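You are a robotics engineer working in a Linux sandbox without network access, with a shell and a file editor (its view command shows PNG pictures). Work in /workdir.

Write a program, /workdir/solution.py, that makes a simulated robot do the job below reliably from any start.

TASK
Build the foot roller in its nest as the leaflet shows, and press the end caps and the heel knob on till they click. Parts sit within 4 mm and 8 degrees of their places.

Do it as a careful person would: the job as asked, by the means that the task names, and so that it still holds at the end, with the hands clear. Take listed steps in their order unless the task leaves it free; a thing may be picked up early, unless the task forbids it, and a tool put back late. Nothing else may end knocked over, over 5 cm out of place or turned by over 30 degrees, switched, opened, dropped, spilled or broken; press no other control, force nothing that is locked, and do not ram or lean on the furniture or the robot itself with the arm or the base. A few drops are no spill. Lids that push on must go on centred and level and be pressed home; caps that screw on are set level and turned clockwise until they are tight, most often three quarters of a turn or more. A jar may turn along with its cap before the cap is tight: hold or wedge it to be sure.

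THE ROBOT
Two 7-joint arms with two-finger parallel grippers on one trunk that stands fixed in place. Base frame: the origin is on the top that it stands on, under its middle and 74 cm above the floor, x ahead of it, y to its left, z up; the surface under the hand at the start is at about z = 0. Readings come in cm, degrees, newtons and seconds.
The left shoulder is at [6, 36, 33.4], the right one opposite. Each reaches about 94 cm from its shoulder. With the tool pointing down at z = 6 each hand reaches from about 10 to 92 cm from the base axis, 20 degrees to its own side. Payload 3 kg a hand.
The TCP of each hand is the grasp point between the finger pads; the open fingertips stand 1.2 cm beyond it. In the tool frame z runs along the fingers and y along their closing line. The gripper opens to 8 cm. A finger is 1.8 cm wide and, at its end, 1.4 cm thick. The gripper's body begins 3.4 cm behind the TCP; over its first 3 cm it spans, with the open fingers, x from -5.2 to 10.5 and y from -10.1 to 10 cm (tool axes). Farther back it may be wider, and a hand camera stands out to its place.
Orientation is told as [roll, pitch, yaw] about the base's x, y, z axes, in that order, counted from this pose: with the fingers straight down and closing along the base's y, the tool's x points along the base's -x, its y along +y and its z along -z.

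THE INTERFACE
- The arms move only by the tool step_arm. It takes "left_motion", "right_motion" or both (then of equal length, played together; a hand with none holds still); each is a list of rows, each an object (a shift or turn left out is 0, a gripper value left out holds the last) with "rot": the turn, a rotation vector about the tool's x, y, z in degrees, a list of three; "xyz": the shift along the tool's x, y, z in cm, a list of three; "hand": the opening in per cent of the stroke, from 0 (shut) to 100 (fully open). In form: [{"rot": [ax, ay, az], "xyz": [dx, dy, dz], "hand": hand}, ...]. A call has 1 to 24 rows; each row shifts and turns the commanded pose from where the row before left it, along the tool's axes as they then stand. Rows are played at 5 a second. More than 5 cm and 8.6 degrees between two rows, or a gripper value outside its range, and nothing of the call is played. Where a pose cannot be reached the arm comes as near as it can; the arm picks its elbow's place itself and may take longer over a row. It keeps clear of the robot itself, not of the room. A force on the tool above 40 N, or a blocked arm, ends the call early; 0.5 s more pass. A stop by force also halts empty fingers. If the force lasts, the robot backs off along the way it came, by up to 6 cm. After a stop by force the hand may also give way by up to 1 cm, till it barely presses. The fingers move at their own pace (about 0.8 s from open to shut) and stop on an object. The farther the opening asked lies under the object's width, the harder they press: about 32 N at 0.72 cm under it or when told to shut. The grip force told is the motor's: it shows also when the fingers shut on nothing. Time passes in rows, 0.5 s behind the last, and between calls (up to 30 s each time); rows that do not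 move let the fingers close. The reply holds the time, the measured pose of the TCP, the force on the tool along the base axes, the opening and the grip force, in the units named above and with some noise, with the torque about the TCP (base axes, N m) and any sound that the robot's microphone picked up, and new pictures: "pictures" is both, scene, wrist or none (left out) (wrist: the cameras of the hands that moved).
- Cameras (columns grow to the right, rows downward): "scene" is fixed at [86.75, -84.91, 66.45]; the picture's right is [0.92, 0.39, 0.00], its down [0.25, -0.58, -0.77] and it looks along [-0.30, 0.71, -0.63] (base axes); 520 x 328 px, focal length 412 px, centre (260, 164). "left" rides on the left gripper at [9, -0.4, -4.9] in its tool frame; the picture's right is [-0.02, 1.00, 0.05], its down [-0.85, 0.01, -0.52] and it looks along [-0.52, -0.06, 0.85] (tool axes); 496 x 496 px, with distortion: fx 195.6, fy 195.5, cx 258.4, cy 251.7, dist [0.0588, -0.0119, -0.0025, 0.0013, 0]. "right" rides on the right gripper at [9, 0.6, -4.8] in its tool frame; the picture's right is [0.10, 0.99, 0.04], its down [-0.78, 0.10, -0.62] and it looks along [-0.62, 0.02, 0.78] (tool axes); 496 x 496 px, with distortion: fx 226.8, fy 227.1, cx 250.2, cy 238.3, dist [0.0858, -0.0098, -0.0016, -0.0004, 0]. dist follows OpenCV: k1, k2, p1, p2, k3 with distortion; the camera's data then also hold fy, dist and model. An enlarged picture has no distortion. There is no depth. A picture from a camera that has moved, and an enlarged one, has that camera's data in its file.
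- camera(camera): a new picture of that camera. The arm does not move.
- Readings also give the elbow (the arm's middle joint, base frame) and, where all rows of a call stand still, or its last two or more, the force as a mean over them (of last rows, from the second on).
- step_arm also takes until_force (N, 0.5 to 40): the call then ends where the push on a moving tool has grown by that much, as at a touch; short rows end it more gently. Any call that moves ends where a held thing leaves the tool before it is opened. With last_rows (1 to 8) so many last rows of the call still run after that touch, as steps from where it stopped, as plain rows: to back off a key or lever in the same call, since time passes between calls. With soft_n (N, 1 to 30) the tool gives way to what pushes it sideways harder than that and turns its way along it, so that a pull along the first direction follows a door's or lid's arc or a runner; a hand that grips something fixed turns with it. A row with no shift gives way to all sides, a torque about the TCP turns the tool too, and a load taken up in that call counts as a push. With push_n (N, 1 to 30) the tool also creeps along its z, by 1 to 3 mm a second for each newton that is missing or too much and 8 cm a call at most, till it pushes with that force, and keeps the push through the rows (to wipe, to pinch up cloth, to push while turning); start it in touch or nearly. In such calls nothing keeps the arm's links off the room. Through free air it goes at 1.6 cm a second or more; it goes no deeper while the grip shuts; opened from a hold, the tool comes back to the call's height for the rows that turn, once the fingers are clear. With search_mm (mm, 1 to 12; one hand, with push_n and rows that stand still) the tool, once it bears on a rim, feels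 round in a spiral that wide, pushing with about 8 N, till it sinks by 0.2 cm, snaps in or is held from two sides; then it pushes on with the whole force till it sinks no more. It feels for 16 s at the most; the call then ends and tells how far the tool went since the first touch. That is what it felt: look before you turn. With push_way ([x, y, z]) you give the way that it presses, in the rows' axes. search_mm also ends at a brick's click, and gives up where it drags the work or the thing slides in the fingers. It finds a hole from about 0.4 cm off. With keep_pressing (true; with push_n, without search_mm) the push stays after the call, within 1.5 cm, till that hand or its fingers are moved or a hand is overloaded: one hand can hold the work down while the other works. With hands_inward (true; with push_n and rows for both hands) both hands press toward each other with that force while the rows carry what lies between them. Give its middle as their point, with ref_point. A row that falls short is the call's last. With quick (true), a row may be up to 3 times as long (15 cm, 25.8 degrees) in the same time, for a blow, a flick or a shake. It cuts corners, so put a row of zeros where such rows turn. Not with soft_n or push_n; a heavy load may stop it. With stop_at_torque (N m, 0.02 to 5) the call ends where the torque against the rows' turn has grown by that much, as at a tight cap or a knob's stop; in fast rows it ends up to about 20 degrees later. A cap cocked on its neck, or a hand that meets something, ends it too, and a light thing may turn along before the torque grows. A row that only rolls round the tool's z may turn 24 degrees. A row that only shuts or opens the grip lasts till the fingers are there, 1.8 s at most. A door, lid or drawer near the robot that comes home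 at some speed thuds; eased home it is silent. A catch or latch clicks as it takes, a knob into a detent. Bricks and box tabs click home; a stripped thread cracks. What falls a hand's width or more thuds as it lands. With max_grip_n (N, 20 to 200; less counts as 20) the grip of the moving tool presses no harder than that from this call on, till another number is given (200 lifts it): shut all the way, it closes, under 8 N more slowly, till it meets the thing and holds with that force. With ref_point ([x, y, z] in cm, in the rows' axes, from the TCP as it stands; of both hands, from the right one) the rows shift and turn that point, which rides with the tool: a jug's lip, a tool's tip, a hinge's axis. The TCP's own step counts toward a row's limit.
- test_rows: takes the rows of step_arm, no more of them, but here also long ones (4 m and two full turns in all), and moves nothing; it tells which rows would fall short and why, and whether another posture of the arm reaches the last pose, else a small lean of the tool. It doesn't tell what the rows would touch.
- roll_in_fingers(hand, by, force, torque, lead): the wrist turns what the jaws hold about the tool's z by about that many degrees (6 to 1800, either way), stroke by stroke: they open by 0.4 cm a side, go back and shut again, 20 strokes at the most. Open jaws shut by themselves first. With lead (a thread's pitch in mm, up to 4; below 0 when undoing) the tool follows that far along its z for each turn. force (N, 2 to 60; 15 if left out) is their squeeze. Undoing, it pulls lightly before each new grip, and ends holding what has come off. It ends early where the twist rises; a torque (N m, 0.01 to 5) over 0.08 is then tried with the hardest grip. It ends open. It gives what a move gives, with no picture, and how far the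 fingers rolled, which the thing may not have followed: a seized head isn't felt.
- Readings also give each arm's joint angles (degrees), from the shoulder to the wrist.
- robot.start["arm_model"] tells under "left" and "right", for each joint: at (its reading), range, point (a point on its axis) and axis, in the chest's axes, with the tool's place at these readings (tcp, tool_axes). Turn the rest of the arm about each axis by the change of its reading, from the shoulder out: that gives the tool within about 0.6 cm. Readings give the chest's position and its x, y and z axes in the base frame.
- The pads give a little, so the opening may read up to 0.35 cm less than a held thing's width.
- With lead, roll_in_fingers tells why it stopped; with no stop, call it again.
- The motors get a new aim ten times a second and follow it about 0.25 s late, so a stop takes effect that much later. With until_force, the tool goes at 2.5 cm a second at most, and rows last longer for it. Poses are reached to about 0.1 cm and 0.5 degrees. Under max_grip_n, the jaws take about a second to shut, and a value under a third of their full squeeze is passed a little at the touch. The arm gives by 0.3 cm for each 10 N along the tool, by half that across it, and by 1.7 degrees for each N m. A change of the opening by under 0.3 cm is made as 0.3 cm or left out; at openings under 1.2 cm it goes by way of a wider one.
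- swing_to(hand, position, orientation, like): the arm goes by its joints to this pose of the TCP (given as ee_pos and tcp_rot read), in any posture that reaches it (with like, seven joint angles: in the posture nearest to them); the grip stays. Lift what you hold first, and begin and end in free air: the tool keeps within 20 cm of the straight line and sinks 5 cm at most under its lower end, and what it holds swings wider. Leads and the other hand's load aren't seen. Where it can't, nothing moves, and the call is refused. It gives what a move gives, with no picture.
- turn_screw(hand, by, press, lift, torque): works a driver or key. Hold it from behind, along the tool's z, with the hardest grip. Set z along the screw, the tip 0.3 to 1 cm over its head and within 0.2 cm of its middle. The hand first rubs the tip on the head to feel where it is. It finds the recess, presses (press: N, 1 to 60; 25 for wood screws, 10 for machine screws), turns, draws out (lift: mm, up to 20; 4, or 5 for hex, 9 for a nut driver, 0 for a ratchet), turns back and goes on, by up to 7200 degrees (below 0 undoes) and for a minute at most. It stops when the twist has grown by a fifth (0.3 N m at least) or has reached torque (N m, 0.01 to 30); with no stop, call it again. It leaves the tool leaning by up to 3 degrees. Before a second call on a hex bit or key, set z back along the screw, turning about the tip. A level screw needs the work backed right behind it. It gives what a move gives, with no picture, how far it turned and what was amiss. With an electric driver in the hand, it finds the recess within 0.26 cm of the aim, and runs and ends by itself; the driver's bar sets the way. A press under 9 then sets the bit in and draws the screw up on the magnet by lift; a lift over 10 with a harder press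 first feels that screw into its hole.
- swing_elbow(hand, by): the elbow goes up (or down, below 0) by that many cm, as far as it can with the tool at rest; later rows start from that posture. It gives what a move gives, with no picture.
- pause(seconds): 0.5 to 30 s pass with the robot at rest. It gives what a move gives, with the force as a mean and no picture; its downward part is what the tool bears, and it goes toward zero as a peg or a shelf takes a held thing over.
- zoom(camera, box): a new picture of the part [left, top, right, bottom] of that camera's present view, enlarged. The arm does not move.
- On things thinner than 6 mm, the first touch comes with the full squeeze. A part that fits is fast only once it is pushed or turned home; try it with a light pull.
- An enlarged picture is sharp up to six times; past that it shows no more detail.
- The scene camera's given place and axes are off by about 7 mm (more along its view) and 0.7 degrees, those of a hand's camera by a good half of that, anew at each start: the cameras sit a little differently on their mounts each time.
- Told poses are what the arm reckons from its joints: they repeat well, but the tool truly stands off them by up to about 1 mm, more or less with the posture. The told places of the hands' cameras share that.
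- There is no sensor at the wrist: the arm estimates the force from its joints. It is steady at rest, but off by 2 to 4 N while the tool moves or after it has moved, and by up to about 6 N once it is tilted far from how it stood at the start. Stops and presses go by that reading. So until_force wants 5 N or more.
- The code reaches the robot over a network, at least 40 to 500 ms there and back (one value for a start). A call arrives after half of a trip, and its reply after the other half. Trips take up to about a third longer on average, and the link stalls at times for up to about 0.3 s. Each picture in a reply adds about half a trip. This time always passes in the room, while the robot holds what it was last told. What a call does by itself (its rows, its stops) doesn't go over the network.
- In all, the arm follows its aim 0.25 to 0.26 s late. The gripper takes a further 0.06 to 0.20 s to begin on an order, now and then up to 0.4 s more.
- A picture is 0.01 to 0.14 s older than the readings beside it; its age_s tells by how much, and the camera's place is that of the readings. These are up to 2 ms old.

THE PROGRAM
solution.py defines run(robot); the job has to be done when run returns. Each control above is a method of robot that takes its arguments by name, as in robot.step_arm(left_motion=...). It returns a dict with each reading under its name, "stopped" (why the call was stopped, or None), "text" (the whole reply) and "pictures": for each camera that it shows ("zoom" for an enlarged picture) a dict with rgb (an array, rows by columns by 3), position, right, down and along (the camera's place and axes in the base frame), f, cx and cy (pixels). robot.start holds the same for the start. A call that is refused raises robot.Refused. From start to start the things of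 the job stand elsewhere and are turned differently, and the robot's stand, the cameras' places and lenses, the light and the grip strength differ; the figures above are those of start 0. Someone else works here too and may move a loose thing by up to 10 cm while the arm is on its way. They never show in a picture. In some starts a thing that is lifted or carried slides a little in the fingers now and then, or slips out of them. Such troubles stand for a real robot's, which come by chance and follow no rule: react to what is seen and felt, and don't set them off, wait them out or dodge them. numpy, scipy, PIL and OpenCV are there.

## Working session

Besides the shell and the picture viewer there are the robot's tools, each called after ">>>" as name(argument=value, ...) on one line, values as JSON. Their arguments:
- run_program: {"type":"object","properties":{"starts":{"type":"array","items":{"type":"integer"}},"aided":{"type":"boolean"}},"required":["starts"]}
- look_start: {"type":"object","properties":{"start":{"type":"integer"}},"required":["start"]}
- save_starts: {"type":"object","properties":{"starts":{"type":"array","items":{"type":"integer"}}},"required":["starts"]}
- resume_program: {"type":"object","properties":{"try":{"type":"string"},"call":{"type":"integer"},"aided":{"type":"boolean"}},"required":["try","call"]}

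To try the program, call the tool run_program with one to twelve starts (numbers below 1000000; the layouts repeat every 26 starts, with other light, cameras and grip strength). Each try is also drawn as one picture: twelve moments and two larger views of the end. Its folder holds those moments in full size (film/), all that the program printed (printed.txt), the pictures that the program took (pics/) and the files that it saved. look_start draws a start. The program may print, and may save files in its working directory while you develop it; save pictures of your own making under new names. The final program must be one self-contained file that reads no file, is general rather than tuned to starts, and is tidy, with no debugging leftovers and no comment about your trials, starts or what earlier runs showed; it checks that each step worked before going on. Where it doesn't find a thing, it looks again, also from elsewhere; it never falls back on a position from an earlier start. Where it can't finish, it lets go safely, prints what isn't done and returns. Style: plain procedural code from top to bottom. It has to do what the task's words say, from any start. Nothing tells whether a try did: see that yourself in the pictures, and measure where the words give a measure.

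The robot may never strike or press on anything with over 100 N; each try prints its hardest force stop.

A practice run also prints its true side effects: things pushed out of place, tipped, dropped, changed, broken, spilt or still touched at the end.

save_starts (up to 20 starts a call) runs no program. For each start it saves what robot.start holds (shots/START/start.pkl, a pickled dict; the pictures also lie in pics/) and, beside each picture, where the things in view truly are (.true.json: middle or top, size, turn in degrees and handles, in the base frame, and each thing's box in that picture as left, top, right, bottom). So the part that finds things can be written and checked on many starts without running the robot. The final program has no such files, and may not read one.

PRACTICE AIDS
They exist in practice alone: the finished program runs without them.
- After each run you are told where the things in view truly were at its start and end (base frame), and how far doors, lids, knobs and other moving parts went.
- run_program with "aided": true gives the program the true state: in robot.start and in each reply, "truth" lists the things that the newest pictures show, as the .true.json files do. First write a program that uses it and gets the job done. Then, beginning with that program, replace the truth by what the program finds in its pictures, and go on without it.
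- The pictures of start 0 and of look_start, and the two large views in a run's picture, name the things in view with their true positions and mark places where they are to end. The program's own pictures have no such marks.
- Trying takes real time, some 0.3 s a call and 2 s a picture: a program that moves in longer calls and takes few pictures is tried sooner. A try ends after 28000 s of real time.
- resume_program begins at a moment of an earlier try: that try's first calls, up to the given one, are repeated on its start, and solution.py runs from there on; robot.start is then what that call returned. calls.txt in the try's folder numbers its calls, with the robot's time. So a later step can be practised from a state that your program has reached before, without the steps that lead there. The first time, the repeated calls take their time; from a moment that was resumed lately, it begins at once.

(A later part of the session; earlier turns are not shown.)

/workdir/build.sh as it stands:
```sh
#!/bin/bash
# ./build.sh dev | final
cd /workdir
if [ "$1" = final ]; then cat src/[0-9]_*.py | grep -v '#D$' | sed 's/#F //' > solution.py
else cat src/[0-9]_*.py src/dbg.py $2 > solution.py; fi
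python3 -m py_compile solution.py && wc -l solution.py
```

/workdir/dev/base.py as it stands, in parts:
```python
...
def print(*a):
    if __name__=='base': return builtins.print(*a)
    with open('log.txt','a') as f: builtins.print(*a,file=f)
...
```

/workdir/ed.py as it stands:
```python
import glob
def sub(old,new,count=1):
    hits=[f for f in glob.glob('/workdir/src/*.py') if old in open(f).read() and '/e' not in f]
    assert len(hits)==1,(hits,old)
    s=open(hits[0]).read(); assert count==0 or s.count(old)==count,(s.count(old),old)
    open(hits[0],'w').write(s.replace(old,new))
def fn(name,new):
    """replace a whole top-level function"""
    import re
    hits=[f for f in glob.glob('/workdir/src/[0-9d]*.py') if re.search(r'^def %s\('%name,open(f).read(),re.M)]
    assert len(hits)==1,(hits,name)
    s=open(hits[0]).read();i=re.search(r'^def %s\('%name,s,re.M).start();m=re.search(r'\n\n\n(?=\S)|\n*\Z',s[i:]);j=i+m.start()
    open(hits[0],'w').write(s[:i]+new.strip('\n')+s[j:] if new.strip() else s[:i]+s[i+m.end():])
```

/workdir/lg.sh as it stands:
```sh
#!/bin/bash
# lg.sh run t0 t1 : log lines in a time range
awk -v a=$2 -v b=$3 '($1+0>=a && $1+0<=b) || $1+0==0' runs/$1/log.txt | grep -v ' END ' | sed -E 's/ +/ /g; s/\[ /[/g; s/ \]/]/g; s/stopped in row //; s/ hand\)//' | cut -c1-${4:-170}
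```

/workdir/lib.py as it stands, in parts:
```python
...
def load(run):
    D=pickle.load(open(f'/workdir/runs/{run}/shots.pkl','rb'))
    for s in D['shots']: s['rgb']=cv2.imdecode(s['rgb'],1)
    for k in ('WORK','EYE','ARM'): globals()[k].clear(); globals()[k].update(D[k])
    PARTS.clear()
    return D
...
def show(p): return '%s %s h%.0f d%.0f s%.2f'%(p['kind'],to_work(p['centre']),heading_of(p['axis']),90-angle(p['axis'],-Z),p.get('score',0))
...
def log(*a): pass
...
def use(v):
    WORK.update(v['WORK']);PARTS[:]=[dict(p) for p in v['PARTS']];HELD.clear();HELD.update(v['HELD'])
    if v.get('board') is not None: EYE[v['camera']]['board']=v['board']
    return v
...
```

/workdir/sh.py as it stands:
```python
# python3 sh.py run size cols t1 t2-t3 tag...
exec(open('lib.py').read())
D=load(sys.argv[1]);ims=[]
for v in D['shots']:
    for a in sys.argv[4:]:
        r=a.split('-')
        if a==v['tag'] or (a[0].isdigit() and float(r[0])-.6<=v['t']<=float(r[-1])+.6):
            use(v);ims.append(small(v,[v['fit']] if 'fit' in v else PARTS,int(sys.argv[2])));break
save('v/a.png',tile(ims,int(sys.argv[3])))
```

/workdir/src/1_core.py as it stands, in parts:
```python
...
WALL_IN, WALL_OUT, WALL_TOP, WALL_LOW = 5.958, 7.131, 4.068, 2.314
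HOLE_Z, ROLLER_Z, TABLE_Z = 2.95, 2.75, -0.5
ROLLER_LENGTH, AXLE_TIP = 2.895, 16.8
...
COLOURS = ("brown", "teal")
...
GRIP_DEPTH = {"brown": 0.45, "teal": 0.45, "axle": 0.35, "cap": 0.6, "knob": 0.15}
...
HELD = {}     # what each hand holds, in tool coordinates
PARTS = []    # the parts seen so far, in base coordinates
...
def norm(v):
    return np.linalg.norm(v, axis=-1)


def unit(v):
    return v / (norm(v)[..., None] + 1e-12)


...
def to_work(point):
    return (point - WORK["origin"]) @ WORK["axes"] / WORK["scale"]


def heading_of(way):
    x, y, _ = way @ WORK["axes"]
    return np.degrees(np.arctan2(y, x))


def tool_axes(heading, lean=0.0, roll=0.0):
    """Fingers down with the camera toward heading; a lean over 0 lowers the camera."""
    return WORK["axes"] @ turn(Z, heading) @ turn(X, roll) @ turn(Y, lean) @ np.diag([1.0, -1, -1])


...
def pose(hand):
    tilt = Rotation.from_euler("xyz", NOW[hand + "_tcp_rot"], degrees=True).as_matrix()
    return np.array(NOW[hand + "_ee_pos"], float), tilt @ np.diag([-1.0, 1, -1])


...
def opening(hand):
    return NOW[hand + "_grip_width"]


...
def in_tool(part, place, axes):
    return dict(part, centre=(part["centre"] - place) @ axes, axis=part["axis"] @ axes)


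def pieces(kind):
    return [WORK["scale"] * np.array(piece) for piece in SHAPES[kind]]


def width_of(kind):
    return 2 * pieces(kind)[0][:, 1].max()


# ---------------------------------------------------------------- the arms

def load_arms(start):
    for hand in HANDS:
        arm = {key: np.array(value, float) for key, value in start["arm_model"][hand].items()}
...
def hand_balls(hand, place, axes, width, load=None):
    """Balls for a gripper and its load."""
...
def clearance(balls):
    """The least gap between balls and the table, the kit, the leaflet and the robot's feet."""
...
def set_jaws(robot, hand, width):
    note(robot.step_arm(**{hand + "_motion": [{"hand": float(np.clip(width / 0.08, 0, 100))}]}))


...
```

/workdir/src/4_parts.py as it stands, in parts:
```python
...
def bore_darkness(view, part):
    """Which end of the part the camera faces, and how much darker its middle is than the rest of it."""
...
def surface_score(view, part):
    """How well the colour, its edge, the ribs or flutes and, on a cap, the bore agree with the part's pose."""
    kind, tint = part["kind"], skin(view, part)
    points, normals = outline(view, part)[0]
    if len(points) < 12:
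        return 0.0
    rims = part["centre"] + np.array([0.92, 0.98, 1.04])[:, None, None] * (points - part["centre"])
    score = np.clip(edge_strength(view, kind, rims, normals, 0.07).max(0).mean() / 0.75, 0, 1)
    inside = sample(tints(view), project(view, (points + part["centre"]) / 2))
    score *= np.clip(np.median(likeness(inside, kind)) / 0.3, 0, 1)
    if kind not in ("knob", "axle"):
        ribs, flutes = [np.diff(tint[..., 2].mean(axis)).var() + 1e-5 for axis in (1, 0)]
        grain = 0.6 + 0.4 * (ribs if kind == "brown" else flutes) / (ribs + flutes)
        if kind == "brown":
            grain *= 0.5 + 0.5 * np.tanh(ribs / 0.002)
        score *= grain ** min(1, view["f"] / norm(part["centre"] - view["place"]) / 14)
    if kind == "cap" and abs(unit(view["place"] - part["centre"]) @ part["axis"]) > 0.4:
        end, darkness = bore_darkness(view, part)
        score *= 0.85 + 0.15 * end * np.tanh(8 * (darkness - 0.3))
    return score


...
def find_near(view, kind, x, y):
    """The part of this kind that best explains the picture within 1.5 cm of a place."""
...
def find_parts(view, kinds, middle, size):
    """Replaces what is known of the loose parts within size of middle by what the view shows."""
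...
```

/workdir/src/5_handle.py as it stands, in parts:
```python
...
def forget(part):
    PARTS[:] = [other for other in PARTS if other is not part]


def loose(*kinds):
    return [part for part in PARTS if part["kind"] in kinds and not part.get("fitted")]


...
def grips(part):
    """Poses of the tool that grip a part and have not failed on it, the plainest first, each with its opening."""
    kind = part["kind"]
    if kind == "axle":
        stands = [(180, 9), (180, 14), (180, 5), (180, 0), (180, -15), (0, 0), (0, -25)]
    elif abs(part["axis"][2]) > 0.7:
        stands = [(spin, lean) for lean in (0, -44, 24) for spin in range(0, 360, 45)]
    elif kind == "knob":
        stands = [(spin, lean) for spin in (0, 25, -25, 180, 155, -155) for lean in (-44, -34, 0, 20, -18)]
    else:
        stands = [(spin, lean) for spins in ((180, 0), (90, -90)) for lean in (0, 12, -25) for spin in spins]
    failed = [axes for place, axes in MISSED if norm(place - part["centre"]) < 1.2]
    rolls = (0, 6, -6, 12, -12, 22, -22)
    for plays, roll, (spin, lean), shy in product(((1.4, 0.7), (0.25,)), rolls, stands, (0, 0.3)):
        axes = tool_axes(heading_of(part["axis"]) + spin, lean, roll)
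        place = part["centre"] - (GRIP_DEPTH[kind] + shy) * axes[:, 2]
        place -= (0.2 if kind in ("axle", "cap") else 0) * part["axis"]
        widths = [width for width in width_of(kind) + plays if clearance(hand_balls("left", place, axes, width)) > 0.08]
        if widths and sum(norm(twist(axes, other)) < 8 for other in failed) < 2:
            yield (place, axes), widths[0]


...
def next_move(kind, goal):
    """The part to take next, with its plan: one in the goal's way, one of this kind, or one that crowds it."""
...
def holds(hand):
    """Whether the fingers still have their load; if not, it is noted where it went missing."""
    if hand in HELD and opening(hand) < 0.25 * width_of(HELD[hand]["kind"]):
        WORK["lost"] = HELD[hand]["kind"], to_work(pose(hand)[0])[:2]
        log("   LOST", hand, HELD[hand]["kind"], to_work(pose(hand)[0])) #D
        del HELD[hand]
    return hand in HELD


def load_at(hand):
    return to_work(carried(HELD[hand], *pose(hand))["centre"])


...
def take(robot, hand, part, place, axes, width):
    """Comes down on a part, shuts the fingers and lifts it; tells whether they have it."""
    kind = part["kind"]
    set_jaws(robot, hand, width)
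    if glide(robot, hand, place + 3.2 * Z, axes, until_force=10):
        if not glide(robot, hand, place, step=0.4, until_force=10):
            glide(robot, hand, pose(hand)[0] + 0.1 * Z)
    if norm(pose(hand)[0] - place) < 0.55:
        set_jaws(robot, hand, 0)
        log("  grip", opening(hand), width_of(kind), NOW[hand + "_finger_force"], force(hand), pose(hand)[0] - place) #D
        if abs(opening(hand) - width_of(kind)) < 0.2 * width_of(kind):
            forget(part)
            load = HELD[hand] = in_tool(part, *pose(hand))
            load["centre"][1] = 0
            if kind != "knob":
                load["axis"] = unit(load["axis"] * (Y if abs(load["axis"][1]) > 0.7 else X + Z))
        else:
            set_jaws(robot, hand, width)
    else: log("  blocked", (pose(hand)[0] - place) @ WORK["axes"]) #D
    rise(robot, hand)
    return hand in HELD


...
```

```bash
cd /workdir && cat dev/t_close.py | head -30; cat > /tmp/e.py <<'EOF'
from ed import *
sub('''    if kind not in ("knob", "axle"):
        ribs, flutes''','''    facing = abs(unit(view["place"] - part["centre"]) @ part["axis"])
    if kind in COLOURS and facing > 0.88:
        score *= np.clip(bore_darkness(view, part)[1] / 0.5, 0.3, 1)
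    elif kind not in ("knob", "axle"):
        ribs, flutes''')
sub('''if kind == "cap" and abs(unit(view["place"] - part["centre"]) @ part["axis"]) > 0.4:''','''if kind == "cap" and facing > 0.4:''')
EOF
PYTHONPATH=. python3 /tmp/e.py; cat > /tmp/t.py <<'EOF'
exec(open('lib.py').read())
D=load('028_start29');n=0
for v in D['shots']:
    if v['tag']=='close' and 600<v['t']<900:
        use(v);g=v['guess'];x,y,_=to_work(g['centre']);s=find_near(v,g['kind'],x,y)
        print(v['t'],show(s),'| was',show(v['fit']),round(abs(unit(v['place']-s['centre'])@s['axis']),2),bore_darkness(v,s))
    if v['tag']=='survey' and 550<v['t']<710:
        use(v);PARTS[:]=[p for p in PARTS if norm(to_work(p['centre'])[:2]-[-7.7,-13.6])>2]
        find_parts(v,v['kinds'],v['middle'],(18,14));print(v['t'],'survey',[show(p) for p in loose('brown')])
EOF
python3 /tmp/t.py
```

```text
exec(open('lib.py').read())
from multiprocessing import Pool
def one(n):
    D=load14(n);out=str(n);E=[];ims=[];k=0
    for v in D['shots']:
        if v['tag'] in('rollers','caps'): tints(v)
        if v['tag']=='roller':
            t=v['true'];kind='brown' if 'brown' in t['name'] else 'teal'
            x,y,_=to_work(np.array(t['centre']));t0=time.process_time()
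            p=find_near(v,kind,x+.4,y-.3);e=terr(p,[t]);E.append((kind,e));out+=' %s%d %s'%(kind[0],100*p['score'],e)
        if v['tag']=='cap':
            p=find_near(v,'cap',(6.3,.4,-5.5)[k%3],35.3);k+=1
            im=draw(v,[p],130,(p['centre'],2.5));cv2.putText(im,'%d h%d d%d'%(100*p['score'],heading_of(p['axis']),90-angle(p['axis'],-Z)),(2,12),0,.4,(255,255,255));ims.append(im)
    return out,E,ims
R=Pool(2).map(one,N14)
for r in R: print(r[0])
save('v/a.png',tile([i for r in R for i in r[2]],12))
556.1 survey ['brown [ -6.98 -31.52   1.74] h91 d2 s0.84', 'brown [ -7.04 -25.74   1.72] h90 d0 s0.88', 'brown [ -7.7 -13.6   1.5] h157 d90 s0.84', 'brown [  6.48 -23.93   1.73] h88 d1 s0.78']
567.2 survey ['brown [ -6.98 -31.52   1.74] h91 d2 s0.84', 'brown [ -7.68 -13.62   1.49] h52 d90 s0.86', 'brown [ -7.02 -25.59   1.73] h91 d-0 s0.85', 'brown [  6.44 -23.92   1.73] h88 d1 s0.78']
578.2 survey ['brown [ -7.68 -13.61   1.49] h136 d89 s0.85', 'brown [ -7.02 -31.4    1.73] h90 d0 s0.83', 'brown [ -7.03 -25.75   1.72] h91 d2 s0.82', 'brown [  6.49 -24.05   1.72] h86 d2 s0.78']
589.1 survey ['brown [ -7.02 -31.35   1.73] h90 d0 s0.89', 'brown [ -7.68 -13.66   1.49] h163 d89 s0.84', 'brown [ -7.   -25.52   1.73] h90 d0 s0.80', 'brown [  6.41 -24.04   1.71] h85 d2 s0.66']
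612.5 survey ['brown [ -7.02 -31.35   1.73] h90 d0 s0.89', 'brown [ -7.   -25.52   1.73] h90 d0 s0.80', 'brown [  6.41 -24.04   1.71] h85 d2 s0.66', 'brown [ -7.66 -13.3    1.73] h78 d0 s0.69']
632.5 brown [ -7.72 -13.67   1.47] h115 d90 s0.86 | was brown [ -7.72 -13.67   1.47] h115 d90 s0.86 0.77 (np.float64(-1.0), np.float64(2.2728689104318622))
671.6 brown [ -7.68 -13.63   1.51] h62 d90 s0.97 | was brown [ -7.66 -13.53   1.74] h121 d-1 s0.30 0.98 (np.float64(-1.0), np.float64(0.9625285983085632))
674.6 survey ['brown [ -7.02 -31.35   1.73] h90 d0 s0.89', 'brown [ -7.07 -25.66   1.73] h91 d1 s0.83', 'brown [  6.51 -23.99   1.72] h87 d2 s0.80', 'brown [ -7.71 -13.6    1.49] h-99 d90 s0.79']
685.6 survey ['brown [ -7.02 -31.35   1.73] h90 d0 s0.89', 'brown [ -7.07 -25.59   1.73] h91 d-0 s0.85', 'brown [ -7.7  -13.65   1.49] h48 d90 s0.82', 'brown [  6.39 -23.89   1.73] h88 d0 s0.73']
696.8 survey ['brown [ -7.01 -31.39   1.73] h90 d1 s0.88', 'brown [ -7.68 -13.63   1.49] h149 d89 s0.85', 'brown [ -7.03 -25.72   1.71] h89 d2 s0.83', 'brown [  6.48 -24.03   1.72] h86 d2 s0.76']
707.8 survey ['brown [ -6.98 -31.36   1.73] h90 d0 s0.90', 'brown [ -7.65 -13.64   1.48] h153 d89 s0.84', 'brown [ -6.98 -25.53   1.73] h90 d0 s0.81', 'brown [  6.46 -24.05   1.72] h85 d2 s0.68']
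714.4 brown [ -7.62 -13.67   1.47] h148 d90 s0.89 | was brown [ -7.62 -13.67   1.47] h148 d90 s0.89 0.76 (np.float64(-1.0), np.float64(2.137116158008576))
759.8 brown [ -7.68 -13.62   1.5 ] h-117 d90 s0.97 | was brown [ -7.75 -13.6    1.75] h92 d-0 s0.36 0.98 (np.float64(-1.0), np.float64(1.1526313364505767))
771.8 brown [ -7.71 -13.71   1.47] h125 d90 s0.91 | was brown [ -7.71 -13.71   1.47] h125 d90 s0.91 0.76 (np.float64(-1.0), np.float64(2.1375941991806027))
811.1 brown [ -7.67 -13.59   1.51] h-28 d90 s0.97 | was brown [ -7.62 -13.5    1.76] h118 d-1 s0.33 0.98 (np.float64(-1.0), np.float64(0.9325018048286439))
821.7 brown [ -7.65 -13.71   1.47] h124 d90 s0.94 | was brown [ -7.65 -13.71   1.47] h124 d90 s0.94 0.77 (np.float64(-1.0), np.float64(1.9045812368392943))
862.3 brown [ -7.7  -13.6    1.51] h-29 d90 s0.95 | was brown [ -7.66 -13.52   1.76] h120 d-0 s0.32 0.98 (np.float64(-1.0), np.float64(0.9342090427875518))
873.2 brown [ -7.66 -13.7    1.47] h139 d90 s0.94 | was brown [ -7.66 -13.7    1.47] h139 d90 s0.94 0.77 (np.float64(-1.0), np.float64(1.9273819506168364))
```

```bash
cd /workdir && rm -f v/a.png && python3 sh.py 028_start34 496 2 1049 && cat > /tmp/t.py <<'EOF'
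exec(open('lib.py').read())
D=load('028_start34')
v=[v for v in D['shots'] if v['tag']=='survey' and abs(v['t']-1049)<1][0];use(v)
p=loose('axle')[0];print(show(p));forget(p)
for lean in (9,0,-15,20,30):
  for back in (0.2,0.5,0.7,0.9):
    out=[]
    for shy in (0,.3,.6):
        axes=tool_axes(heading_of(p['axis'])+180,lean,0);place=p['centre']-(0.35+shy)*axes[:,2]-back*p['axis']
        out.append(clearance(hand_balls('left',place,axes,2.4)))
    print(lean,back,np.round(out,2))
EOF
python3 /tmp/t.py
```

```text
axle [-11.25  14.5    1.25] h102 d-0 s0.85
9 0.2 [-0.72 -0.72 -0.49]
9 0.5 [-0.47 -0.43 -0.38]
9 0.7 [-0.28 -0.23 -0.19]
9 0.9 [-0.13 -0.04  0.01]
0 0.2 [-0.69 -0.69 -0.54]
0 0.5 [-0.4 -0.4 -0.4]
0 0.7 [-0.2 -0.2 -0.2]
0 0.9 [-0.01 -0.01 -0.01]
-15 0.2 [-0.53 -0.6  -0.68]
-15 0.5 [-0.24 -0.31 -0.39]
-15 0.7 [-0.04 -0.12 -0.19]
-15 0.9 [-0.03  0.08  0.  ]
20 0.2 [-1.31 -1.22 -1.1 ]
20 0.5 [-1.35 -1.26 -1.16]
20 0.7 [-1.39 -1.3  -1.2 ]
20 0.9 [-1.43 -1.34 -1.23]
30 0.2 [-1.84 -1.59 -1.55]
30 0.5 [-1.84 -1.65 -1.61]
30 0.7 [-1.84 -1.69 -1.65]
30 0.9 [-1.84 -1.73 -1.7 ]
```

View /workdir/v/a.png

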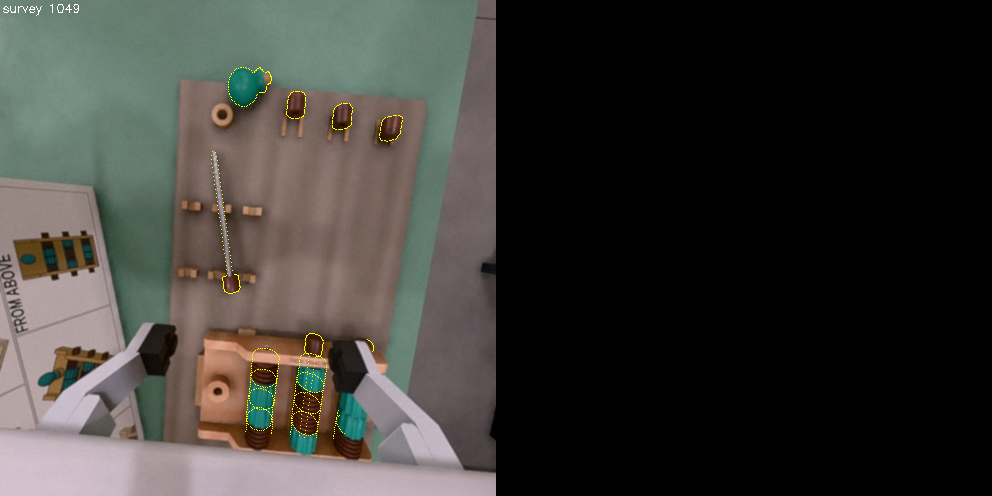

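```bash
cd /workdir && cat > /tmp/e.py <<'EOF'
from ed import *
sub('''    rolls = (0, 6, -6, 12, -12, 22, -22)
    for plays, roll, (spin, lean), shy in product(((1.4, 0.7), (0.25,)), rolls, stands, (0, 0.3)):
        axes = tool_axes(heading_of(part["axis"]) + spin, lean, roll)
        place = part["centre"] - (GRIP_DEPTH[kind] + shy) * axes[:, 2]
        place -= (0.2 if kind in ("axle", "cap") else 0) * part["axis"]
''','''    rolls, spots = (0, 6, -6, 12, -12, 22, -22), {"axle": (-0.2, 4, 7), "cap": (-0.2,)}.get(kind, (0,))
    for spot, plays, roll, (spin, lean), shy in product(spots, ((1.4, 0.7), (0.25,)), rolls, stands, (0, 0.3)):
        axes = tool_axes(heading_of(part["axis"]) + spin, lean, roll)
        place = part["centre"] + spot * part["axis"] - (GRIP_DEPTH[kind] + shy) * axes[:, 2]
''')
sub('''def width_of(kind):
    return 2 * pieces(kind)[0][:, 1].max()
''','''def width_of(kind):
    return 2 * pieces(kind)[0][:, 1].max()


def girth(load):
    """How thick a load is between the fingers: an axle may be held by its shaft."""
    return 0.72 if load["kind"] == "axle" and norm(load["centre"]) > 3 else width_of(load["kind"])
''')
sub('''opening(hand) < 0.25 * width_of(HELD[hand]["kind"]):''','''opening(hand) < 0.25 * girth(HELD[hand]):''')
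sub('''        if abs(opening(hand) - width_of(kind)) < 0.2 * width_of(kind):
            forget(part)
            load = HELD[hand] = in_tool(part, *pose(hand))
''','''        load = in_tool(part, *pose(hand))
        if abs(opening(hand) - girth(load)) < 0.2 * width_of(kind):
            forget(part)
            HELD[hand] = load
''')
EOF
PYTHONPATH=. python3 /tmp/e.py; cat > /tmp/t.py <<'EOF'
exec(open('lib.py').read())
D=load('028_start34')
v=[v for v in D['shots'] if v['tag']=='survey' and abs(v['t']-1049)<1][0];use(v)
x=-6
home = np.array([x, WALL_OUT + 1.03, HOLE_Z])
start = np.array([x, WALL_OUT + AXLE_TIP + 0.8, HOLE_Z])
goal = {"hands": ("left", "right"), "axis": -Y, "headings": (90,), "lean": 25,
            "way": [start + [0, 1, 2.5], *np.linspace(start, home + 0.3 * Y, 10)]}
t=time.time();part,plan,stage=next_move('axle',goal);print(time.time()-t,plan and (plan[0],plan[1],to_work(plan[2][0]),plan[3]),stage)
EOF
python3 /tmp/t.py
cat > src/e10.py <<'EOF'


_play=play; _take=take; N={}; CUR={}
def take(robot,hand,part,*a):
    k='roller' if part['kind'] in COLOURS else part['kind']
    N[k]=N.get(k,0)+1
    plans=[{('roller',2):(2,.5),('roller',5):(2,.95),('axle',1):(1,1),('axle',3):(2,.6),('cap',1):(1,1),('cap',3):(2,.9),('knob',1):(1,1)},
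           {('roller',1):(2,.9),('roller',7):(2,.85),('axle',2):(2,.3),('cap',2):(2,.7),('knob',1):(2,.9)}]
    CUR.update(drop=plans[int(heading_of(X)<-20)].get((k,N[k])),calls=0)
    return _take(robot,hand,part,*a)
def play(robot,ways,**o):
    for hand,way in ways.items():
        if hand in HELD and CUR.get('drop'):
            CUR['calls']+=1
            if CUR['calls']==CUR['drop'][0]:
                _play(robot,{hand:way[:max(1,int(len(way)*CUR.pop('drop')[1]))]},**o)
                log('DROP',HELD[hand]['kind'],load_at(hand))
                set_jaws(robot,hand,opening(hand)+.6);set_jaws(robot,hand,0)
                return False
    return _play(robot,ways,**o)
EOF
./build.sh dev src/e10.py
```

```text
9.512387037277222 ('left', array([  40.33,   34.33,    3.1 ,  109.42,   -9.11,   44.41, -204.01]), array([-12.07,  18.36,   1.9 ]), np.float64(3.4766715562381347)) {'hands': ['left', 'right'], 'lean': 50, 'way': [array([ 2.  , 15.  ,  6.23]), array([ 2.  , 15.  ,  1.23])], 'axis': array([ 0.  ,  1.  , -0.04]), 'headings': [270, 90, 180, 0]}
1736 solution.py
```

>>> run_program(starts=[29,34], aided=true)

```text
start 29: the program ran to its end; ended at 1745 s after 952 calls; force stops 0; side effects: none; picture: runs/029_start29/film.png
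truly, at the start (base frame, cm): ribbed brown roller middle [71.2, -15.1, 2.2], turned -144.0 degrees; fluted teal roller middle [78.9, -23.8, 2.2], turned -139.0 degrees; fluted teal roller middle [55.8, -28.6, 2.2], turned 41.0 degrees; ribbed brown roller middle [74.0, -18.2, 2.2], turned -141.0 degrees; roller axle middle [32.7, 5.2, 1.7], turned -139.0 degrees; fluted teal roller middle [73.7, -28.4, 2.2], turned 41.0 degrees; ribbed brown roller middle [61.0, -24.0, 2.2], turned 44.0 degrees; ribbed brown roller middle [68.7, -32.7, 2.2], turned -139.0 degrees; fluted teal roller middle [69.9, -24.0, 2.2], turned 43.0 degrees; roller axle middle [29.8, 2.7, 1.7], turned -139.0 degrees; ribbed brown roller middle [65.5, -18.9, 2.2], turned 38.0 degrees; fluted teal roller middle [63.5, -37.3, 2.2], turned 41.0 degrees; fluted teal roller middle [59.7, -32.9, 2.2], turned 41.0 degrees; ribbed brown roller middle [64.9, -28.3, 2.2], turned -139.0 degrees; roller axle middle [25.4, -1.9, 1.2], turned -154.0 degrees; axle end cap middle [34.9, 26.5, 1.5], turned 41.0 degrees
truly, at the end (base frame, cm): ribbed brown roller middle [55.2, 2.8, 3.3], turned -139.0 degrees; fluted teal roller middle [50.0, -9.5, 3.3], turned 41.0 degrees; fluted teal roller middle [59.0, -1.6, 3.3], turned -139.0 degrees; ribbed brown roller middle [54.5, -5.5, 3.3], turned 41.0 degrees; roller axle middle [57.8, -0.1, 3.3], turned 41.0 degrees; fluted teal roller middle [56.4, -7.7, 3.3], turned -139.0 degrees; ribbed brown roller middle [52.6, -3.4, 3.3], turned -139.0 degrees; ribbed brown roller middle [51.9, -11.7, 3.3], turned 41.0 degrees; fluted teal roller middle [57.1, 0.6, 3.3], turned -139.0 degrees; roller axle middle [53.3, -4.1, 3.3], turned 41.0 degrees; ribbed brown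 roller middle [61.0, -3.8, 3.3], turned -139.0 degrees; fluted teal roller middle [48.1, -7.3, 3.3], turned -139.0 degrees; fluted teal roller middle [50.7, -1.2, 3.3], turned -139.0 degrees; ribbed brown roller middle [46.2, -5.1, 3.3], turned 41.0 degrees; roller axle middle [48.7, -8.1, 3.3], turned 41.0 degrees; axle end cap middle [63.5, -6.6, 3.3], turned 41.0 degrees
The foot roller is built.

start 34: the program ran to its end; ended at 5690 s after 2817 calls; force stops 0; side effects: fr roller on the floor; picture: runs/029_start34/film.png
truly, at the start (base frame, cm): ribbed brown roller middle [51.7, -53.7, 1.9], turned 4.0 degrees; fluted teal roller middle [58.3, -53.3, 1.9], turned 4.0 degrees; fluted teal roller middle [64.8, -47.7, 1.9], turned -174.0 degrees; ribbed brown roller middle [65.2, -52.8, 1.9], turned -176.0 degrees; roller axle middle [52.8, -1.8, 1.5], turned -176.0 degrees; fluted teal roller middle [71.1, -40.9, 1.9], turned -176.0 degrees; ribbed brown roller middle [71.8, -52.4, 1.9], turned 179.0 degrees; ribbed brown roller middle [57.6, -41.8, 1.9], turned 4.0 degrees; fluted teal roller middle [58.1, -47.5, 1.9], turned -176.0 degrees; roller axle middle [49.0, -2.1, 1.5], turned -176.0 degrees; ribbed brown roller middle [71.5, -46.6, 1.9], turned -176.0 degrees; fluted teal roller middle [64.4, -41.3, 1.9], turned -176.0 degrees; fluted teal roller middle [51.3, -48.0, 1.9], turned 4.0 degrees; ribbed brown roller middle [50.9, -42.3, 1.9], turned 4.0 degrees; roller axle middle [45.2, -2.3, 1.5], turned -176.0 degrees; axle end cap middle [67.3, 13.6, 1.3], turned 4.0 degrees
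truly, at the end (base frame, cm): ribbed brown roller middle [51.7, -53.7, 1.9], turned 4.0 degrees; fluted teal roller middle [58.3, -53.3, 1.9], turned 4.0 degrees; fluted teal roller middle [69.5, -22.8, 3.0], turned 4.0 degrees; ribbed brown roller middle [63.5, -23.0, 2.9], turned 4.0 degrees; roller axle middle [69.3, -20.9, 3.0], turned 4.0 degrees; fluted teal roller middle [-21.8, -79.8, -72.9], turned 31.0 degrees; ribbed brown roller middle [71.8, -52.3, 1.9], turned 179.0 degrees; ribbed brown roller middle [69.1, -17.1, 3.0], turned -176.0 degrees; fluted teal roller middle [63.1, -17.2, 2.9], turned -176.0 degrees; roller axle middle [64.2, -34.4, 3.3], turned -119.0 degrees; ribbed brown roller middle [69.7, -25.7, 3.0], turned -176.0 degrees; fluted teal roller middle [69.3, -19.9, 3.0], turned 4.0 degrees; fluted teal roller middle [63.8, -26.1, 2.9], turned -176.0 degrees; ribbed brown roller middle [63.3, -20.1, 2.9], turned -176.0 degrees; roller axle middle [66.7, -43.3, 1.0], turned -141.0 degrees; axle end cap middle [67.3, 13.6, 1.3], turned 3.0 degrees
Not done: the axle of row 2, and all steps after it
```

```bash
cd /workdir; ./odd.sh 029_start29 | cut -c1-150; echo; grep -n "DROP" runs/029_start34/log.txt; wc -l runs/029_start34/log.txt; awk '/DROP/{n++} n>=4' runs/029_start34/log.txt | grep -v "press\|posture" | head -n 110 | cut -c1-160 | sed -E 's/ +/ /g; s/np.float64//g'
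```

```text
== 029_start29 snaps 4 grips 25 closes 29 lowered 12 pushed 3 surveys 18 F 43.5
174.7 DROP brown [6.25 -9.96 9.71]
176.0 !! None thud
177.3 LOST right brown [6.21 -9.97 10.15]
210.9 close left brown [6.11 -9.77 1.69] h13 d0 s0.38 err [-0.2 0.12 -0.05 -2.49 90. ]
250.6 close left brown [6.17 -10.83 1.73] h2 d-1 s0.36 err [-0.13 -0.94 -0. -13.41 90. ]
299.7 close left brown [6.13 -9.63 1.69] h15 d-0 s0.39 err [-0.17 0.26 -0.05 -0.72 90. ]
314.4 inspect brown 0.69 [-0.38 0. 0.03] [0. 0. 0.] guess err [0.3 0.01 0.01 1.9 90. ] 2.91
626.0 DROP teal [-8.66 -14.6 9.64]
628.9 LOST right teal [-8.73 -14.63 10.06]
860.4 DROP axle [-12.85 13.28 9.26]
863.0 LOST left axle [-12.84 13. 9.61]
905.2 inspect axle 0.88 [-0.08 -0.02 0.2 ] [0.2 -0. 1. ] guess err [0.22 -0.02 -0.59 -18. 93. ] 2.01
906.9 tip 0 [-0.03 0. -0.94] 0.72 err [-0.01 0.26 0.07 -15.65 93. ]
1365.8 DROP cap [0.38 22.41 8.72]
1368.0 LOST right cap [0.39 22.24 9.3 ]
1622.9 DROP knob [-11.23 25.25 7.26]
1626.0 LOST left knob [-11.25 25.22 7.49]

23: 231.4 DROP teal [  6.4  -16.73   8.13]
72: 637.0 DROP brown [  6.11 -15.54   9.93]
96: 812.0 DROP axle [-9.39 12.96  6.4 ]
146:1126.9 DROP axle [-10.96  15.35   9.24]
613 runs/029_start34/log.txt
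1126.9 DROP axle [-10.96 15.35 9.24]
1129.3 LOST left axle [-10.85 15.1 9.63]
1139.8 survey left ('axle',) ((-10.850901027975594), (15.101793640389353)) [('axle', 2)]
1139.8 fetch axle [-14.64 13.66 1.25] h99 d-1 s0.48 ('right', [35, 22, 2, 139, 7, 12, -73], [0.09, 0.1, -0.99], 3.48) [ 2. -14. 1.23] 5.0
1167.4 close right axle [-14.61 13.58 1.21] h99 d1 s0.86 err [-0.07 -0.02 -0.5 55.66 86. ]
1172.8 !! stopped in row 6 (right hand): touch 
1173.7 blocked [-0.06 -0.07 1.74]
1175.7 fetch axle [-14.61 13.58 1.21] h99 d1 s0.86 ('right', [37, 23, 0, 134, 0, 23, -66], [0.0, 0.0, -1.0], 3.48) [ 2. -14. 1.23] 4.98
1183.6 close right axle [-14.63 13.58 1.21] h99 d1 s0.83 err [-0.13 -0.03 -0.5 54.97 86. ]
1189.0 !! stopped in row 8 (right hand): touch 
1190.0 blocked [0.07 0. 1.44]
1191.7 fetch axle [-17.16 12.81 1.23] h90 d-0 s0.71 ('right', [38, 22, 3, 137, 21, 17, -74], [0.0, 0.16, -0.99], 3.48) [ 2. -14. 1.23] 4.16
1199.2 close right axle [-17.18 12.82 1.26] h90 d0 s0.77 err [-0.06 -0.07 -0.07 0.77 90. ]
1204.6 !! stopped in row 7 (right hand): touch 
1205.6 blocked [0.09 0.01 1.62]
1207.5 fetch axle [-17.18 12.82 1.26] h90 d0 s0.77 ('right', [38, 22, 3, 137, 22, 17, -74], [0.0, 0.16, -0.99], 3.48) [ 2. -14. 1.23] 4.01
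1214.2 close right axle [-17.23 12.82 1.25] h89 d0 s0.72 err [-0.07 -0.07 -0.1 0.46 90. ]
1221.2 grip 1.2 2.08 25.9 [5.5 1.8 1.9] [0.27 0.02 0.12]
1224.6 fetch axle [-14.63 13.58 1.21] h99 d1 s0.83 ('right', [37, 23, 0, 134, 0, 23, 114], [0.0, 0.0, -1.0], 2.78) [ 2. -14. 1.23] 4.34
1239.5 close right axle [-14.8 13.61 1.24] h98 d0 s0.72 err [-0.11 0.02 -0.37 17.27 86. ]
1244.9 !! stopped in row 8 (right hand): touch 
1245.8 blocked [0.04 0.03 1.38]
1247.7 fetch axle [-14.8 13.61 1.24] h98 d0 s0.72 ('right', [47, 22, -9, 138, 3, 15, 114], [0.1, 0.02, -0.99], 3.48) [ 2. -14. 1.23] 4.54
1255.1 close right axle [-14.82 13.63 1.23] h98 d0 s0.74 err [-0.08 0.14 -0.38 18.01 86. ]
1260.6 !! stopped in row 7 (right hand): touch 
1261.5 blocked [0.01 0.09 1.6 ]
1263.5 fetch axle [-17.23 12.82 1.25] h89 d0 s0.72 ('right', [40, 22, 0, 135, 0, 23, -53], [0.0, 0.0, -1.0], 3.48) [ 2. -14. 1.23] 4.17
1278.2 close right axle [-17.21 12.88 1.26] h90 d0 s0.83 err [-0.06 -0.02 -0.09 0.62 90. ]
1285.0 grip 1.15 2.08 26.0 [ 6.1 1.1 -1.2] [0.24 0.05 0.13]
1288.8 fetch axle [-17.21 12.88 1.26] h90 d0 s0.83 ('right', [44, 22, -6, 134, 11, 30, 114], [-0.1, 0.0, -0.99], 2.78) [ 2. -14. 1.23] 3.97
1303.7 close right axle [-17.24 12.68 1.26] h89 d0 s0.76 err [-0.07 -0.11 -0.07 0.43 90. ]
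1309.5 !! stopped in row 8 (right hand): touch 
1310.3 blocked [ 0.03 -0.06 1.62]
1334.0 survey left ('axle',) (-8, 21) [('axle', 1)]
1344.8 survey left ('axle',) (-8, 21) [('axle', 1)]
1355.8 survey left ('axle',) (-4, 18) [('axle', 1)]
1366.7 survey left ('axle',) (-4, 18) [('axle', 1)]
1377.5 survey left ('axle',) (-4, 36) [('axle', 1)]
1388.1 survey left ('axle',) (-4, 36) [('axle', 1)]
1398.2 survey left ('axle',) (-4, 0) [('axle', 1)]
1409.1 survey left ('axle',) (-4, 0) [('axle', 1)]
1420.2 survey left ('axle',) (-26, 36) [('axle', 1)]
1430.7 survey left ('axle',) (-26, 36) [('axle', 1)]
1441.0 survey left ('axle',) (-4, 54) [('axle', 1)]
1451.2 survey left ('axle',) (-4, 54) [('axle', 1)]
1461.4 survey left ('axle',) (-26, 54) [('axle', 1)]
1471.6 survey left ('axle',) (-26, 54) [('axle', 1)]
1487.7 survey right ('axle',) (-4, -18) [('axle', 1)]
1498.6 survey right ('axle',) (-4, -18) [('axle', 1)]
1509.5 survey right ('axle',) (-4, -36) [('axle', 1)]
1519.7 survey right ('axle',) (-4, -36) [('axle', 1)]
1530.0 survey right ('axle',) (-26, -36) [('axle', 1)]
1541.1 survey right ('axle',) (-26, -36) [('axle', 1)]
1552.4 survey right ('axle',) (-4, -54) [('axle', 1)]
1563.3 survey right ('axle',) (-4, -54) [('axle', 1)]
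1575.1 survey right ('axle',) (-26, -54) [('axle', 1)]
1585.8 survey right ('axle',) (-26, -54) [('axle', 1)]
1585.8 fetch axle [-17.17 12.82 1.24] h91 d0 s0.66 ('left', [32, 35, 18, 113, -18, 34, -204], [0.0, 0.0, -1.0], 3.48) None 0.03
1610.2 close left axle [-15.92 13.19 1.25] h90 d0 s0.00 err [ 1.16 0.39 -0.05 1. 90. ]
1620.3 survey left ('axle',) ((-17.165924851629303), (12.815987632677974)) [('axle', 1)]
1631.3 survey left ('axle',) ((-17.165924851629303), (12.815987632677974)) [('axle', 1)]
1642.2 survey left ('axle',) (-4, 18) [('axle', 1)]
1653.3 survey left ('axle',) (-4, 18) [('axle', 1)]
1663.9 survey left ('axle',) (-4, 0) [('axle', 2)]
1675.8 survey left ('axle',) (-4, 0) [('axle', 2)]
1686.8 survey left ('axle',) (-26, 36) [('axle', 2)]
1697.1 survey left ('axle',) (-26, 36) [('axle', 2)]
1707.4 survey left ('axle',) (-4, 36) [('axle', 2)]
1717.8 survey left ('axle',) (-4, 36) [('axle', 2)]
1730.8 survey right ('axle',) (-4, -18) [('axle', 2)]
1742.8 survey right ('axle',) (-4, -18) [('axle', 2)]
1756.8 survey left ('axle',) (-26, 54) [('axle', 2)]
1767.0 survey left ('axle',) (-26, 54) [('axle', 2)]
1777.6 survey left ('axle',) (-4, 54) [('axle', 2)]
1787.9 survey left ('axle',) (-4, 54) [('axle', 2)]
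1798.5 survey right ('axle',) (-26, -36) [('axle', 2)]
1809.9 survey right ('axle',) (-26, -36) [('axle', 2)]
1821.1 survey right ('axle',) (-4, -36) [('axle', 2)]
1831.5 survey right ('axle',) (-4, -36) [('axle', 2)]
1841.8 survey right ('axle',) (-26, -54) [('axle', 2)]
1852.7 survey right ('axle',) (-26, -54) [('axle', 2)]
1863.4 survey right ('axle',) (-4, -54) [('axle', 2)]
1874.2 survey right ('axle',) (-4, -54) [('axle', 2)]
1874.2 fetch axle [-15.04 13.51 1.25] h99 d0 s0.43 ('right', [34, 21, 4, 140, 23, 11, -88], [0.08, 0.17, -0.98], 3.48) [ 2. -14. 1.23] 5.1
1888.4 close right axle [-15.1 13.44 1.21] h97 d1 s0.76 err [-0.14 -0.04 -0.51 17.13 86. ]
1893.9 !! stopped in row 8 (right hand): touch 
1894.9 blocked [0.07 0.04 1.39]
1896.6 fetch axle [-15.1 13.44 1.21] h97 d1 s0.76 ('right', [37, 22, 0, 135, 0, 23, -64], [0.0, 0.0, -1.0], 3.48) [ 2. -14. 1.23] 4.67
1904.5 close right axle [-15.11 13.45 1.21] h97 d1 s0.77 err [-0.17 -0.04 -0.49 19.29 86. ]
1910.0 !! stopped in row 7 (right hand): touch 
1910.9 blocked [-0.02 0.02 1.41]
1934.3 survey left ('axle', 'knob', 'cap') (-8, 21) [('axle', 2), ('knob', 1), ('cap', 3)]
1940.3 survey left ('axle',) (-8, 21) [('axle', 1)]
1951.1 survey left ('axle',) (-8, 21) [('axle', 1)]
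1962.2 survey left ('axle',) (-4, 18) [('axle', 1)]
1973.2 survey left ('axle',) (-4, 18) [('axle', 1)]
1984.2 survey left ('axle',) (-4, 36) [('axle', 1)]
1994.6 survey left ('axle',) (-4, 36) [('axle', 1)]
2004.8 survey left ('axle',) (-4, 0) [('axle', 1)]
2015.7 survey left ('axle',) (-4, 0) [('axle', 1)]
2026.6 survey left ('axle',) (-26, 36) [('axle', 1)]
2037.1 survey left ('axle',) (-26, 36) [('axle', 1)]
2047.7 survey left ('axle',) (-4, 54) [('axle', 1)]
2058.0 survey left ('axle',) (-4, 54) [('axle', 1)]
2068.2 survey left ('axle',) (-26, 54) [('axle', 1)]
2078.3 survey left ('axle',) (-26, 54) [('axle', 1)]
2093.9 survey right ('axle',) (-4, -18) [('axle', 1)]
2106.0 survey right ('axle',) (-4, -18) [('axle', 1)]
2117.1 survey right ('axle',) (-4, -36) [('axle', 1)]
2127.2 survey right ('axle',) (-4, -36) [('axle', 1)]
```

```bash
cd /workdir && ./lg.sh 029_start34 2130 6000 150 | grep -v "survey\|posture\|touch" | sed 's/np.float64//g' | awk 'NR<=75'; rm -f v/a.png; python3 sh.py 029_start34 380 4 1139.8 1167.4 1214.2 1610.2
```

```text
2194.2 fetch axle [-17.19 12.77 1.24] h91 d0 s0.64 ('left', [55, 32, -4, 120, 35, 19, 114], [0.0, -0.26, -0.97], 3.48) None 0.04
2214.3 close left axle [-16.89 12.87 1.24] h88 d0 s0.23 err [0.45 -0.03 -0.08 -0.83 90.]
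2484.8 fetch axle [-17.15 12.8 1.24] h91 d0 s0.65 ('left', [55, 32, -4, 120, 35, 19, 114], [0.0, -0.26, -0.97], 3.48) None 0.04
2503.2 close left axle [-16.89 12.9 1.25] h88 d0 s0.22 err [0.45 0.01 -0.07 -0.84 90.]
2772.9 fetch axle [-15.06 13.53 1.24] h98 d0 s0.42 ('right', [40, 21, -5, 141, -23, 8, -45], [0.21, 0.03, -0.98], 3.48) [2. -14. 1.23] 4.67
2786.5 close right axle [-15.12 13.42 1.22] h97 d0 s0.79 err [-0.14 -0.06 -0.42 19. 86.]
2793.1 blocked [0.06 -0.06 1.48]
2794.8 fetch axle [-15.12 13.42 1.22] h97 d0 s0.79 ('right', [40, 21, -5, 141, -24, 8, -43], [0.21, 0.03, -0.98], 3.48) [2. -14. 1.23] 4.64
2802.2 close right axle [-15.12 13.45 1.21] h97 d1 s0.82 err [-0.1 -0.03 -0.55 18.71 86.]
2808.8 blocked [0.02 0.1 1.55]
2810.7 fetch axle [-17.16 12.8 1.24] h90 d0 s0.64 ('right', [59, 23, -17, 134, 16, 24, 114], [0.0, 0.0, -1.0], 3.48) [2. -14. 1.23] 4.11
2826.0 close right axle [-17.27 12.7 1.25] h89 d0 s0.73 err [-0.09 -0.19 -0.07 0.34 90.]
2833.2 grip 0.65 2.08 26.5 [2.8 2.1 2.8] [0.05 0.06 -0.02]
2844.8 inspect axle 0.59 [0.11 -0. 0.42] [0. 0. -0.2] guess err [-0.23 -0.01 0.02 10. 92.] 0.65
2852.5 let go axle [2.07 -14.04 1.34] h-90 d2 s0.59
2854.4 fetch axle [2.07 -14.04 1.34] h-90 d2 s0.59 ('right', [3, 32, -1, 115, -8, 33, 94], [0.0, -0.09, -1.0], 3.48) None 2.58
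2869.7 close right axle [2.03 -13.88 1.13] h-90 d2 s0.00 err [0.01 0.23 0.01 15. 92.]
2872.7 fetch axle [-4.43 -4.87 2.21] h-67 d2 s0.55 ('right', [6, 26, -2, 125, -17, 26, 82], [0.06, -0.14, -0.99], 3.48) [-9. -14. 1.23] 9.13
2887.3 close right axle [-3.25 -5.04 2.16] h8 d3 s0.17 err [5.29 9.16 -1.69 52.07 103.]
2948.9 fetch axle [-3.54 -4.26 2.17] h-71 d3 s0.70 ('right', [6, 27, -2, 124, -17, 27, 86], [0.05, -0.15, -0.99], 3.48) [-9. -14. 1.23] 8.41
2962.7 close right axle [-3.07 -3.8 2.17] h1 d3 s0.11 err [5.55 9.39 -1.73 44.77 103.]
3024.3 fetch axle [-3.53 -4.2 2.17] h-71 d3 s0.71 ('right', [4, 28, 0, 122, 0, 30, 70], [0.0, 0.0, -1.0], 3.48) [-9. -14. 1.23] 7.64
3036.9 close right axle [-3.17 -4.78 2.18] h16 d3 s0.11 err [5.15 10.46 -1.68 59.98 103.]
3053.4 fetch axle [-3.57 -6.14 1.18] h-68 d3 s0.41 ('right', [-1, 29, 3, 122, 28, 33, 41], [-0.0, 0.28, -0.96], 2.33) [-9. -14. 1.23] 4.99
3069.5 close right axle [-4.86 -5.18 2.16] h16 d3 s0.10 err None
3131.5 fetch axle [-3.57 -4.24 2.17] h-71 d3 s0.68 ('right', [4, 28, 0, 122, 0, 29, 70], [0.0, 0.0, -1.0], 3.48) [-9. -14. 1.23] 7.31
3143.8 close right axle [-2.89 -4.76 2.15] h15 d2 s0.12 err [5.45 10.41 -1.69 59.39 103.]
3433.3 fetch axle [2.03 -14.16 1.12] h-91 d2 s0.76 ('right', [3, 33, -1, 115, -8, 33, 95], [-0.0, -0.09, -1.0], 3.48) None 1.5
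3452.2 close right axle [2.05 -13.91 1.13] h-90 d2 s0.00 err [0.03 0.21 0.01 15. 92.]
3764.5 fetch axle [2.03 -14.17 1.13] h-89 d2 s0.63 ('right', [-4, 34, 2, 112, 22, 38, 65], [-0.0, 0.26, -0.97], 3.48) None 1.18
3782.3 close right axle [2.03 -14.06 1.13] h-91 d2 s0.68 err [-0.17 0.06 0.02 13.69 92.]
3787.8 blocked [0.06 -0.05 3.54]
3789.5 fetch axle [2.03 -14.06 1.13] h-91 d2 s0.68 ('right', [-4, 34, 3, 113, 23, 37, 67], [0.01, 0.26, -0.97], 3.48) None 1.08
3793.8 close right axle [2.03 -14.06 1.13] h-90 d2 s0.00 err [0.01 0.06 0.01 15. 92.]
4338.2 fetch axle [2.08 -14.16 1.13] h-91 d2 s0.72 ('right', [1, 37, 0, 104, 0, 51, 88], [-0.21, 0.0, -0.98], 2.78) None 0.98
4350.9 close right axle [1.99 -14. 1.13] h-89 d2 s0.00 err [0.11 0.12 0.01 16. 92.]
4633.0 fetch axle [2.03 -14.18 1.12] h-91 d2 s0.72 ('right', [1, 37, 0, 104, 0, 51, 88], [-0.21, 0.0, -0.98], 2.78) None 0.93
4652.4 close right axle [2.09 -14.03 1.13] h-90 d2 s0.00 err [0.07 0.09 0.01 15. 92.]
4938.0 fetch axle [2.06 -14.17 1.12] h-91 d3 s0.74 ('right', [0, 31, 1, 124, 1, 14, 86], [0.21, -0.0, -0.98], 2.78) None 0.91
4955.1 close right axle [1.97 -13.91 1.13] h-90 d2 s0.00 err [-0.04 0.2 0.01 15. 92.]
5240.2 fetch axle [2.05 -14.16 1.12] h-91 d3 s0.72 ('right', [0, 31, 1, 124, 1, 14, 87], [0.21, -0.0, -0.98], 2.78) None 0.94
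5259.4 close right axle [2.02 -13.95 1.13] h-90 d2 s0.00 err [-0. 0.17 0.01 15. 92.]
5543.3 fetch axle [2.05 -14.16 1.13] h-91 d2 s0.72 ('right', [1, 33, 0, 115, 0, 32, -92], [0.0, 0.0, -1.0], 3.48) [2. -14. 1.23] 4.9
5565.6 close right axle [2.07 -14.14 1.13] h-91 d2 s0.75 err [-0.1 -0.02 -0. 13.86 92.]
5569.0 glide off right [0.2 0.05 0.45] [-0.99 1.67 8.9]
5569.0 blocked [0.2 0.05 3.65]
5571.0 fetch axle [2.07 -14.14 1.13] h-91 d2 s0.75 ('right', [1, 33, 0, 115, 0, 32, -92], [0.0, 0.0, -1.0], 3.48) [2. -14. 1.23] 4.77
5578.7 close right axle [2.05 -14.12 1.13] h-91 d3 s0.78 err [-0.09 -0. -0.01 14.11 92.]
5581.9 glide off right [0.08 0.04 0.42] [0.55 0.76 7.3]
5581.9 blocked [0.08 0.04 3.62]
5583.8 fetch axle [2.05 -14.12 1.13] h-91 d3 s0.78 ('right', [0, 31, 1, 124, 1, 14, -93], [0.21, -0.0, -0.98], 2.78) [2. -14. 1.23] 4.77
5591.7 close right axle [2.05 -14.09 1.13] h-89 d2 s0.69 err [0.16 0.03 0.01 15.94 92.]
5595.1 blocked [0.04 0.01 3.84]
5597.1 fetch axle [2.05 -14.09 1.13] h-89 d2 s0.69 ('right', [0, 31, 1, 124, 2, 14, -96], [0.21, 0.0, -0.98], 2.78) [2. -14. 1.23] 4.71
5604.9 close right axle [2.03 -14.12 1.13] h-90 d3 s0.76 err [-0.06 0. -0.01 14.48 92.]
5608.3 blocked [0.02 0.04 3.8]
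5610.2 fetch axle [2.03 -14.12 1.13] h-90 d3 s0.76 ('right', [1, 37, 0, 104, -1, 51, -92], [-0.21, 0.0, -0.98], 2.78) [2. -14. 1.23] 4.62
5618.3 close right axle [2.08 -14.19 1.12] h-91 d3 s0.78 err [-0.06 0.03 -0.02 14.11 92.]
5624.1 blocked [-0. -0.02 2.81]
5626.0 fetch axle [2.08 -14.19 1.12] h-91 d3 s0.78 ('right', [1, 37, 0, 104, 0, 51, -92], [-0.21, 0.0, -0.98], 2.78) [2. -14. 1.23] 4.62
5633.5 close right axle [2.04 -14.15 1.14] h-90 d2 s0.69 err [0. 0.07 0.01 14.82 92.]
5639.8 blocked [-0.03 0.05 2.62]
5689.3 cpu 556.07
```

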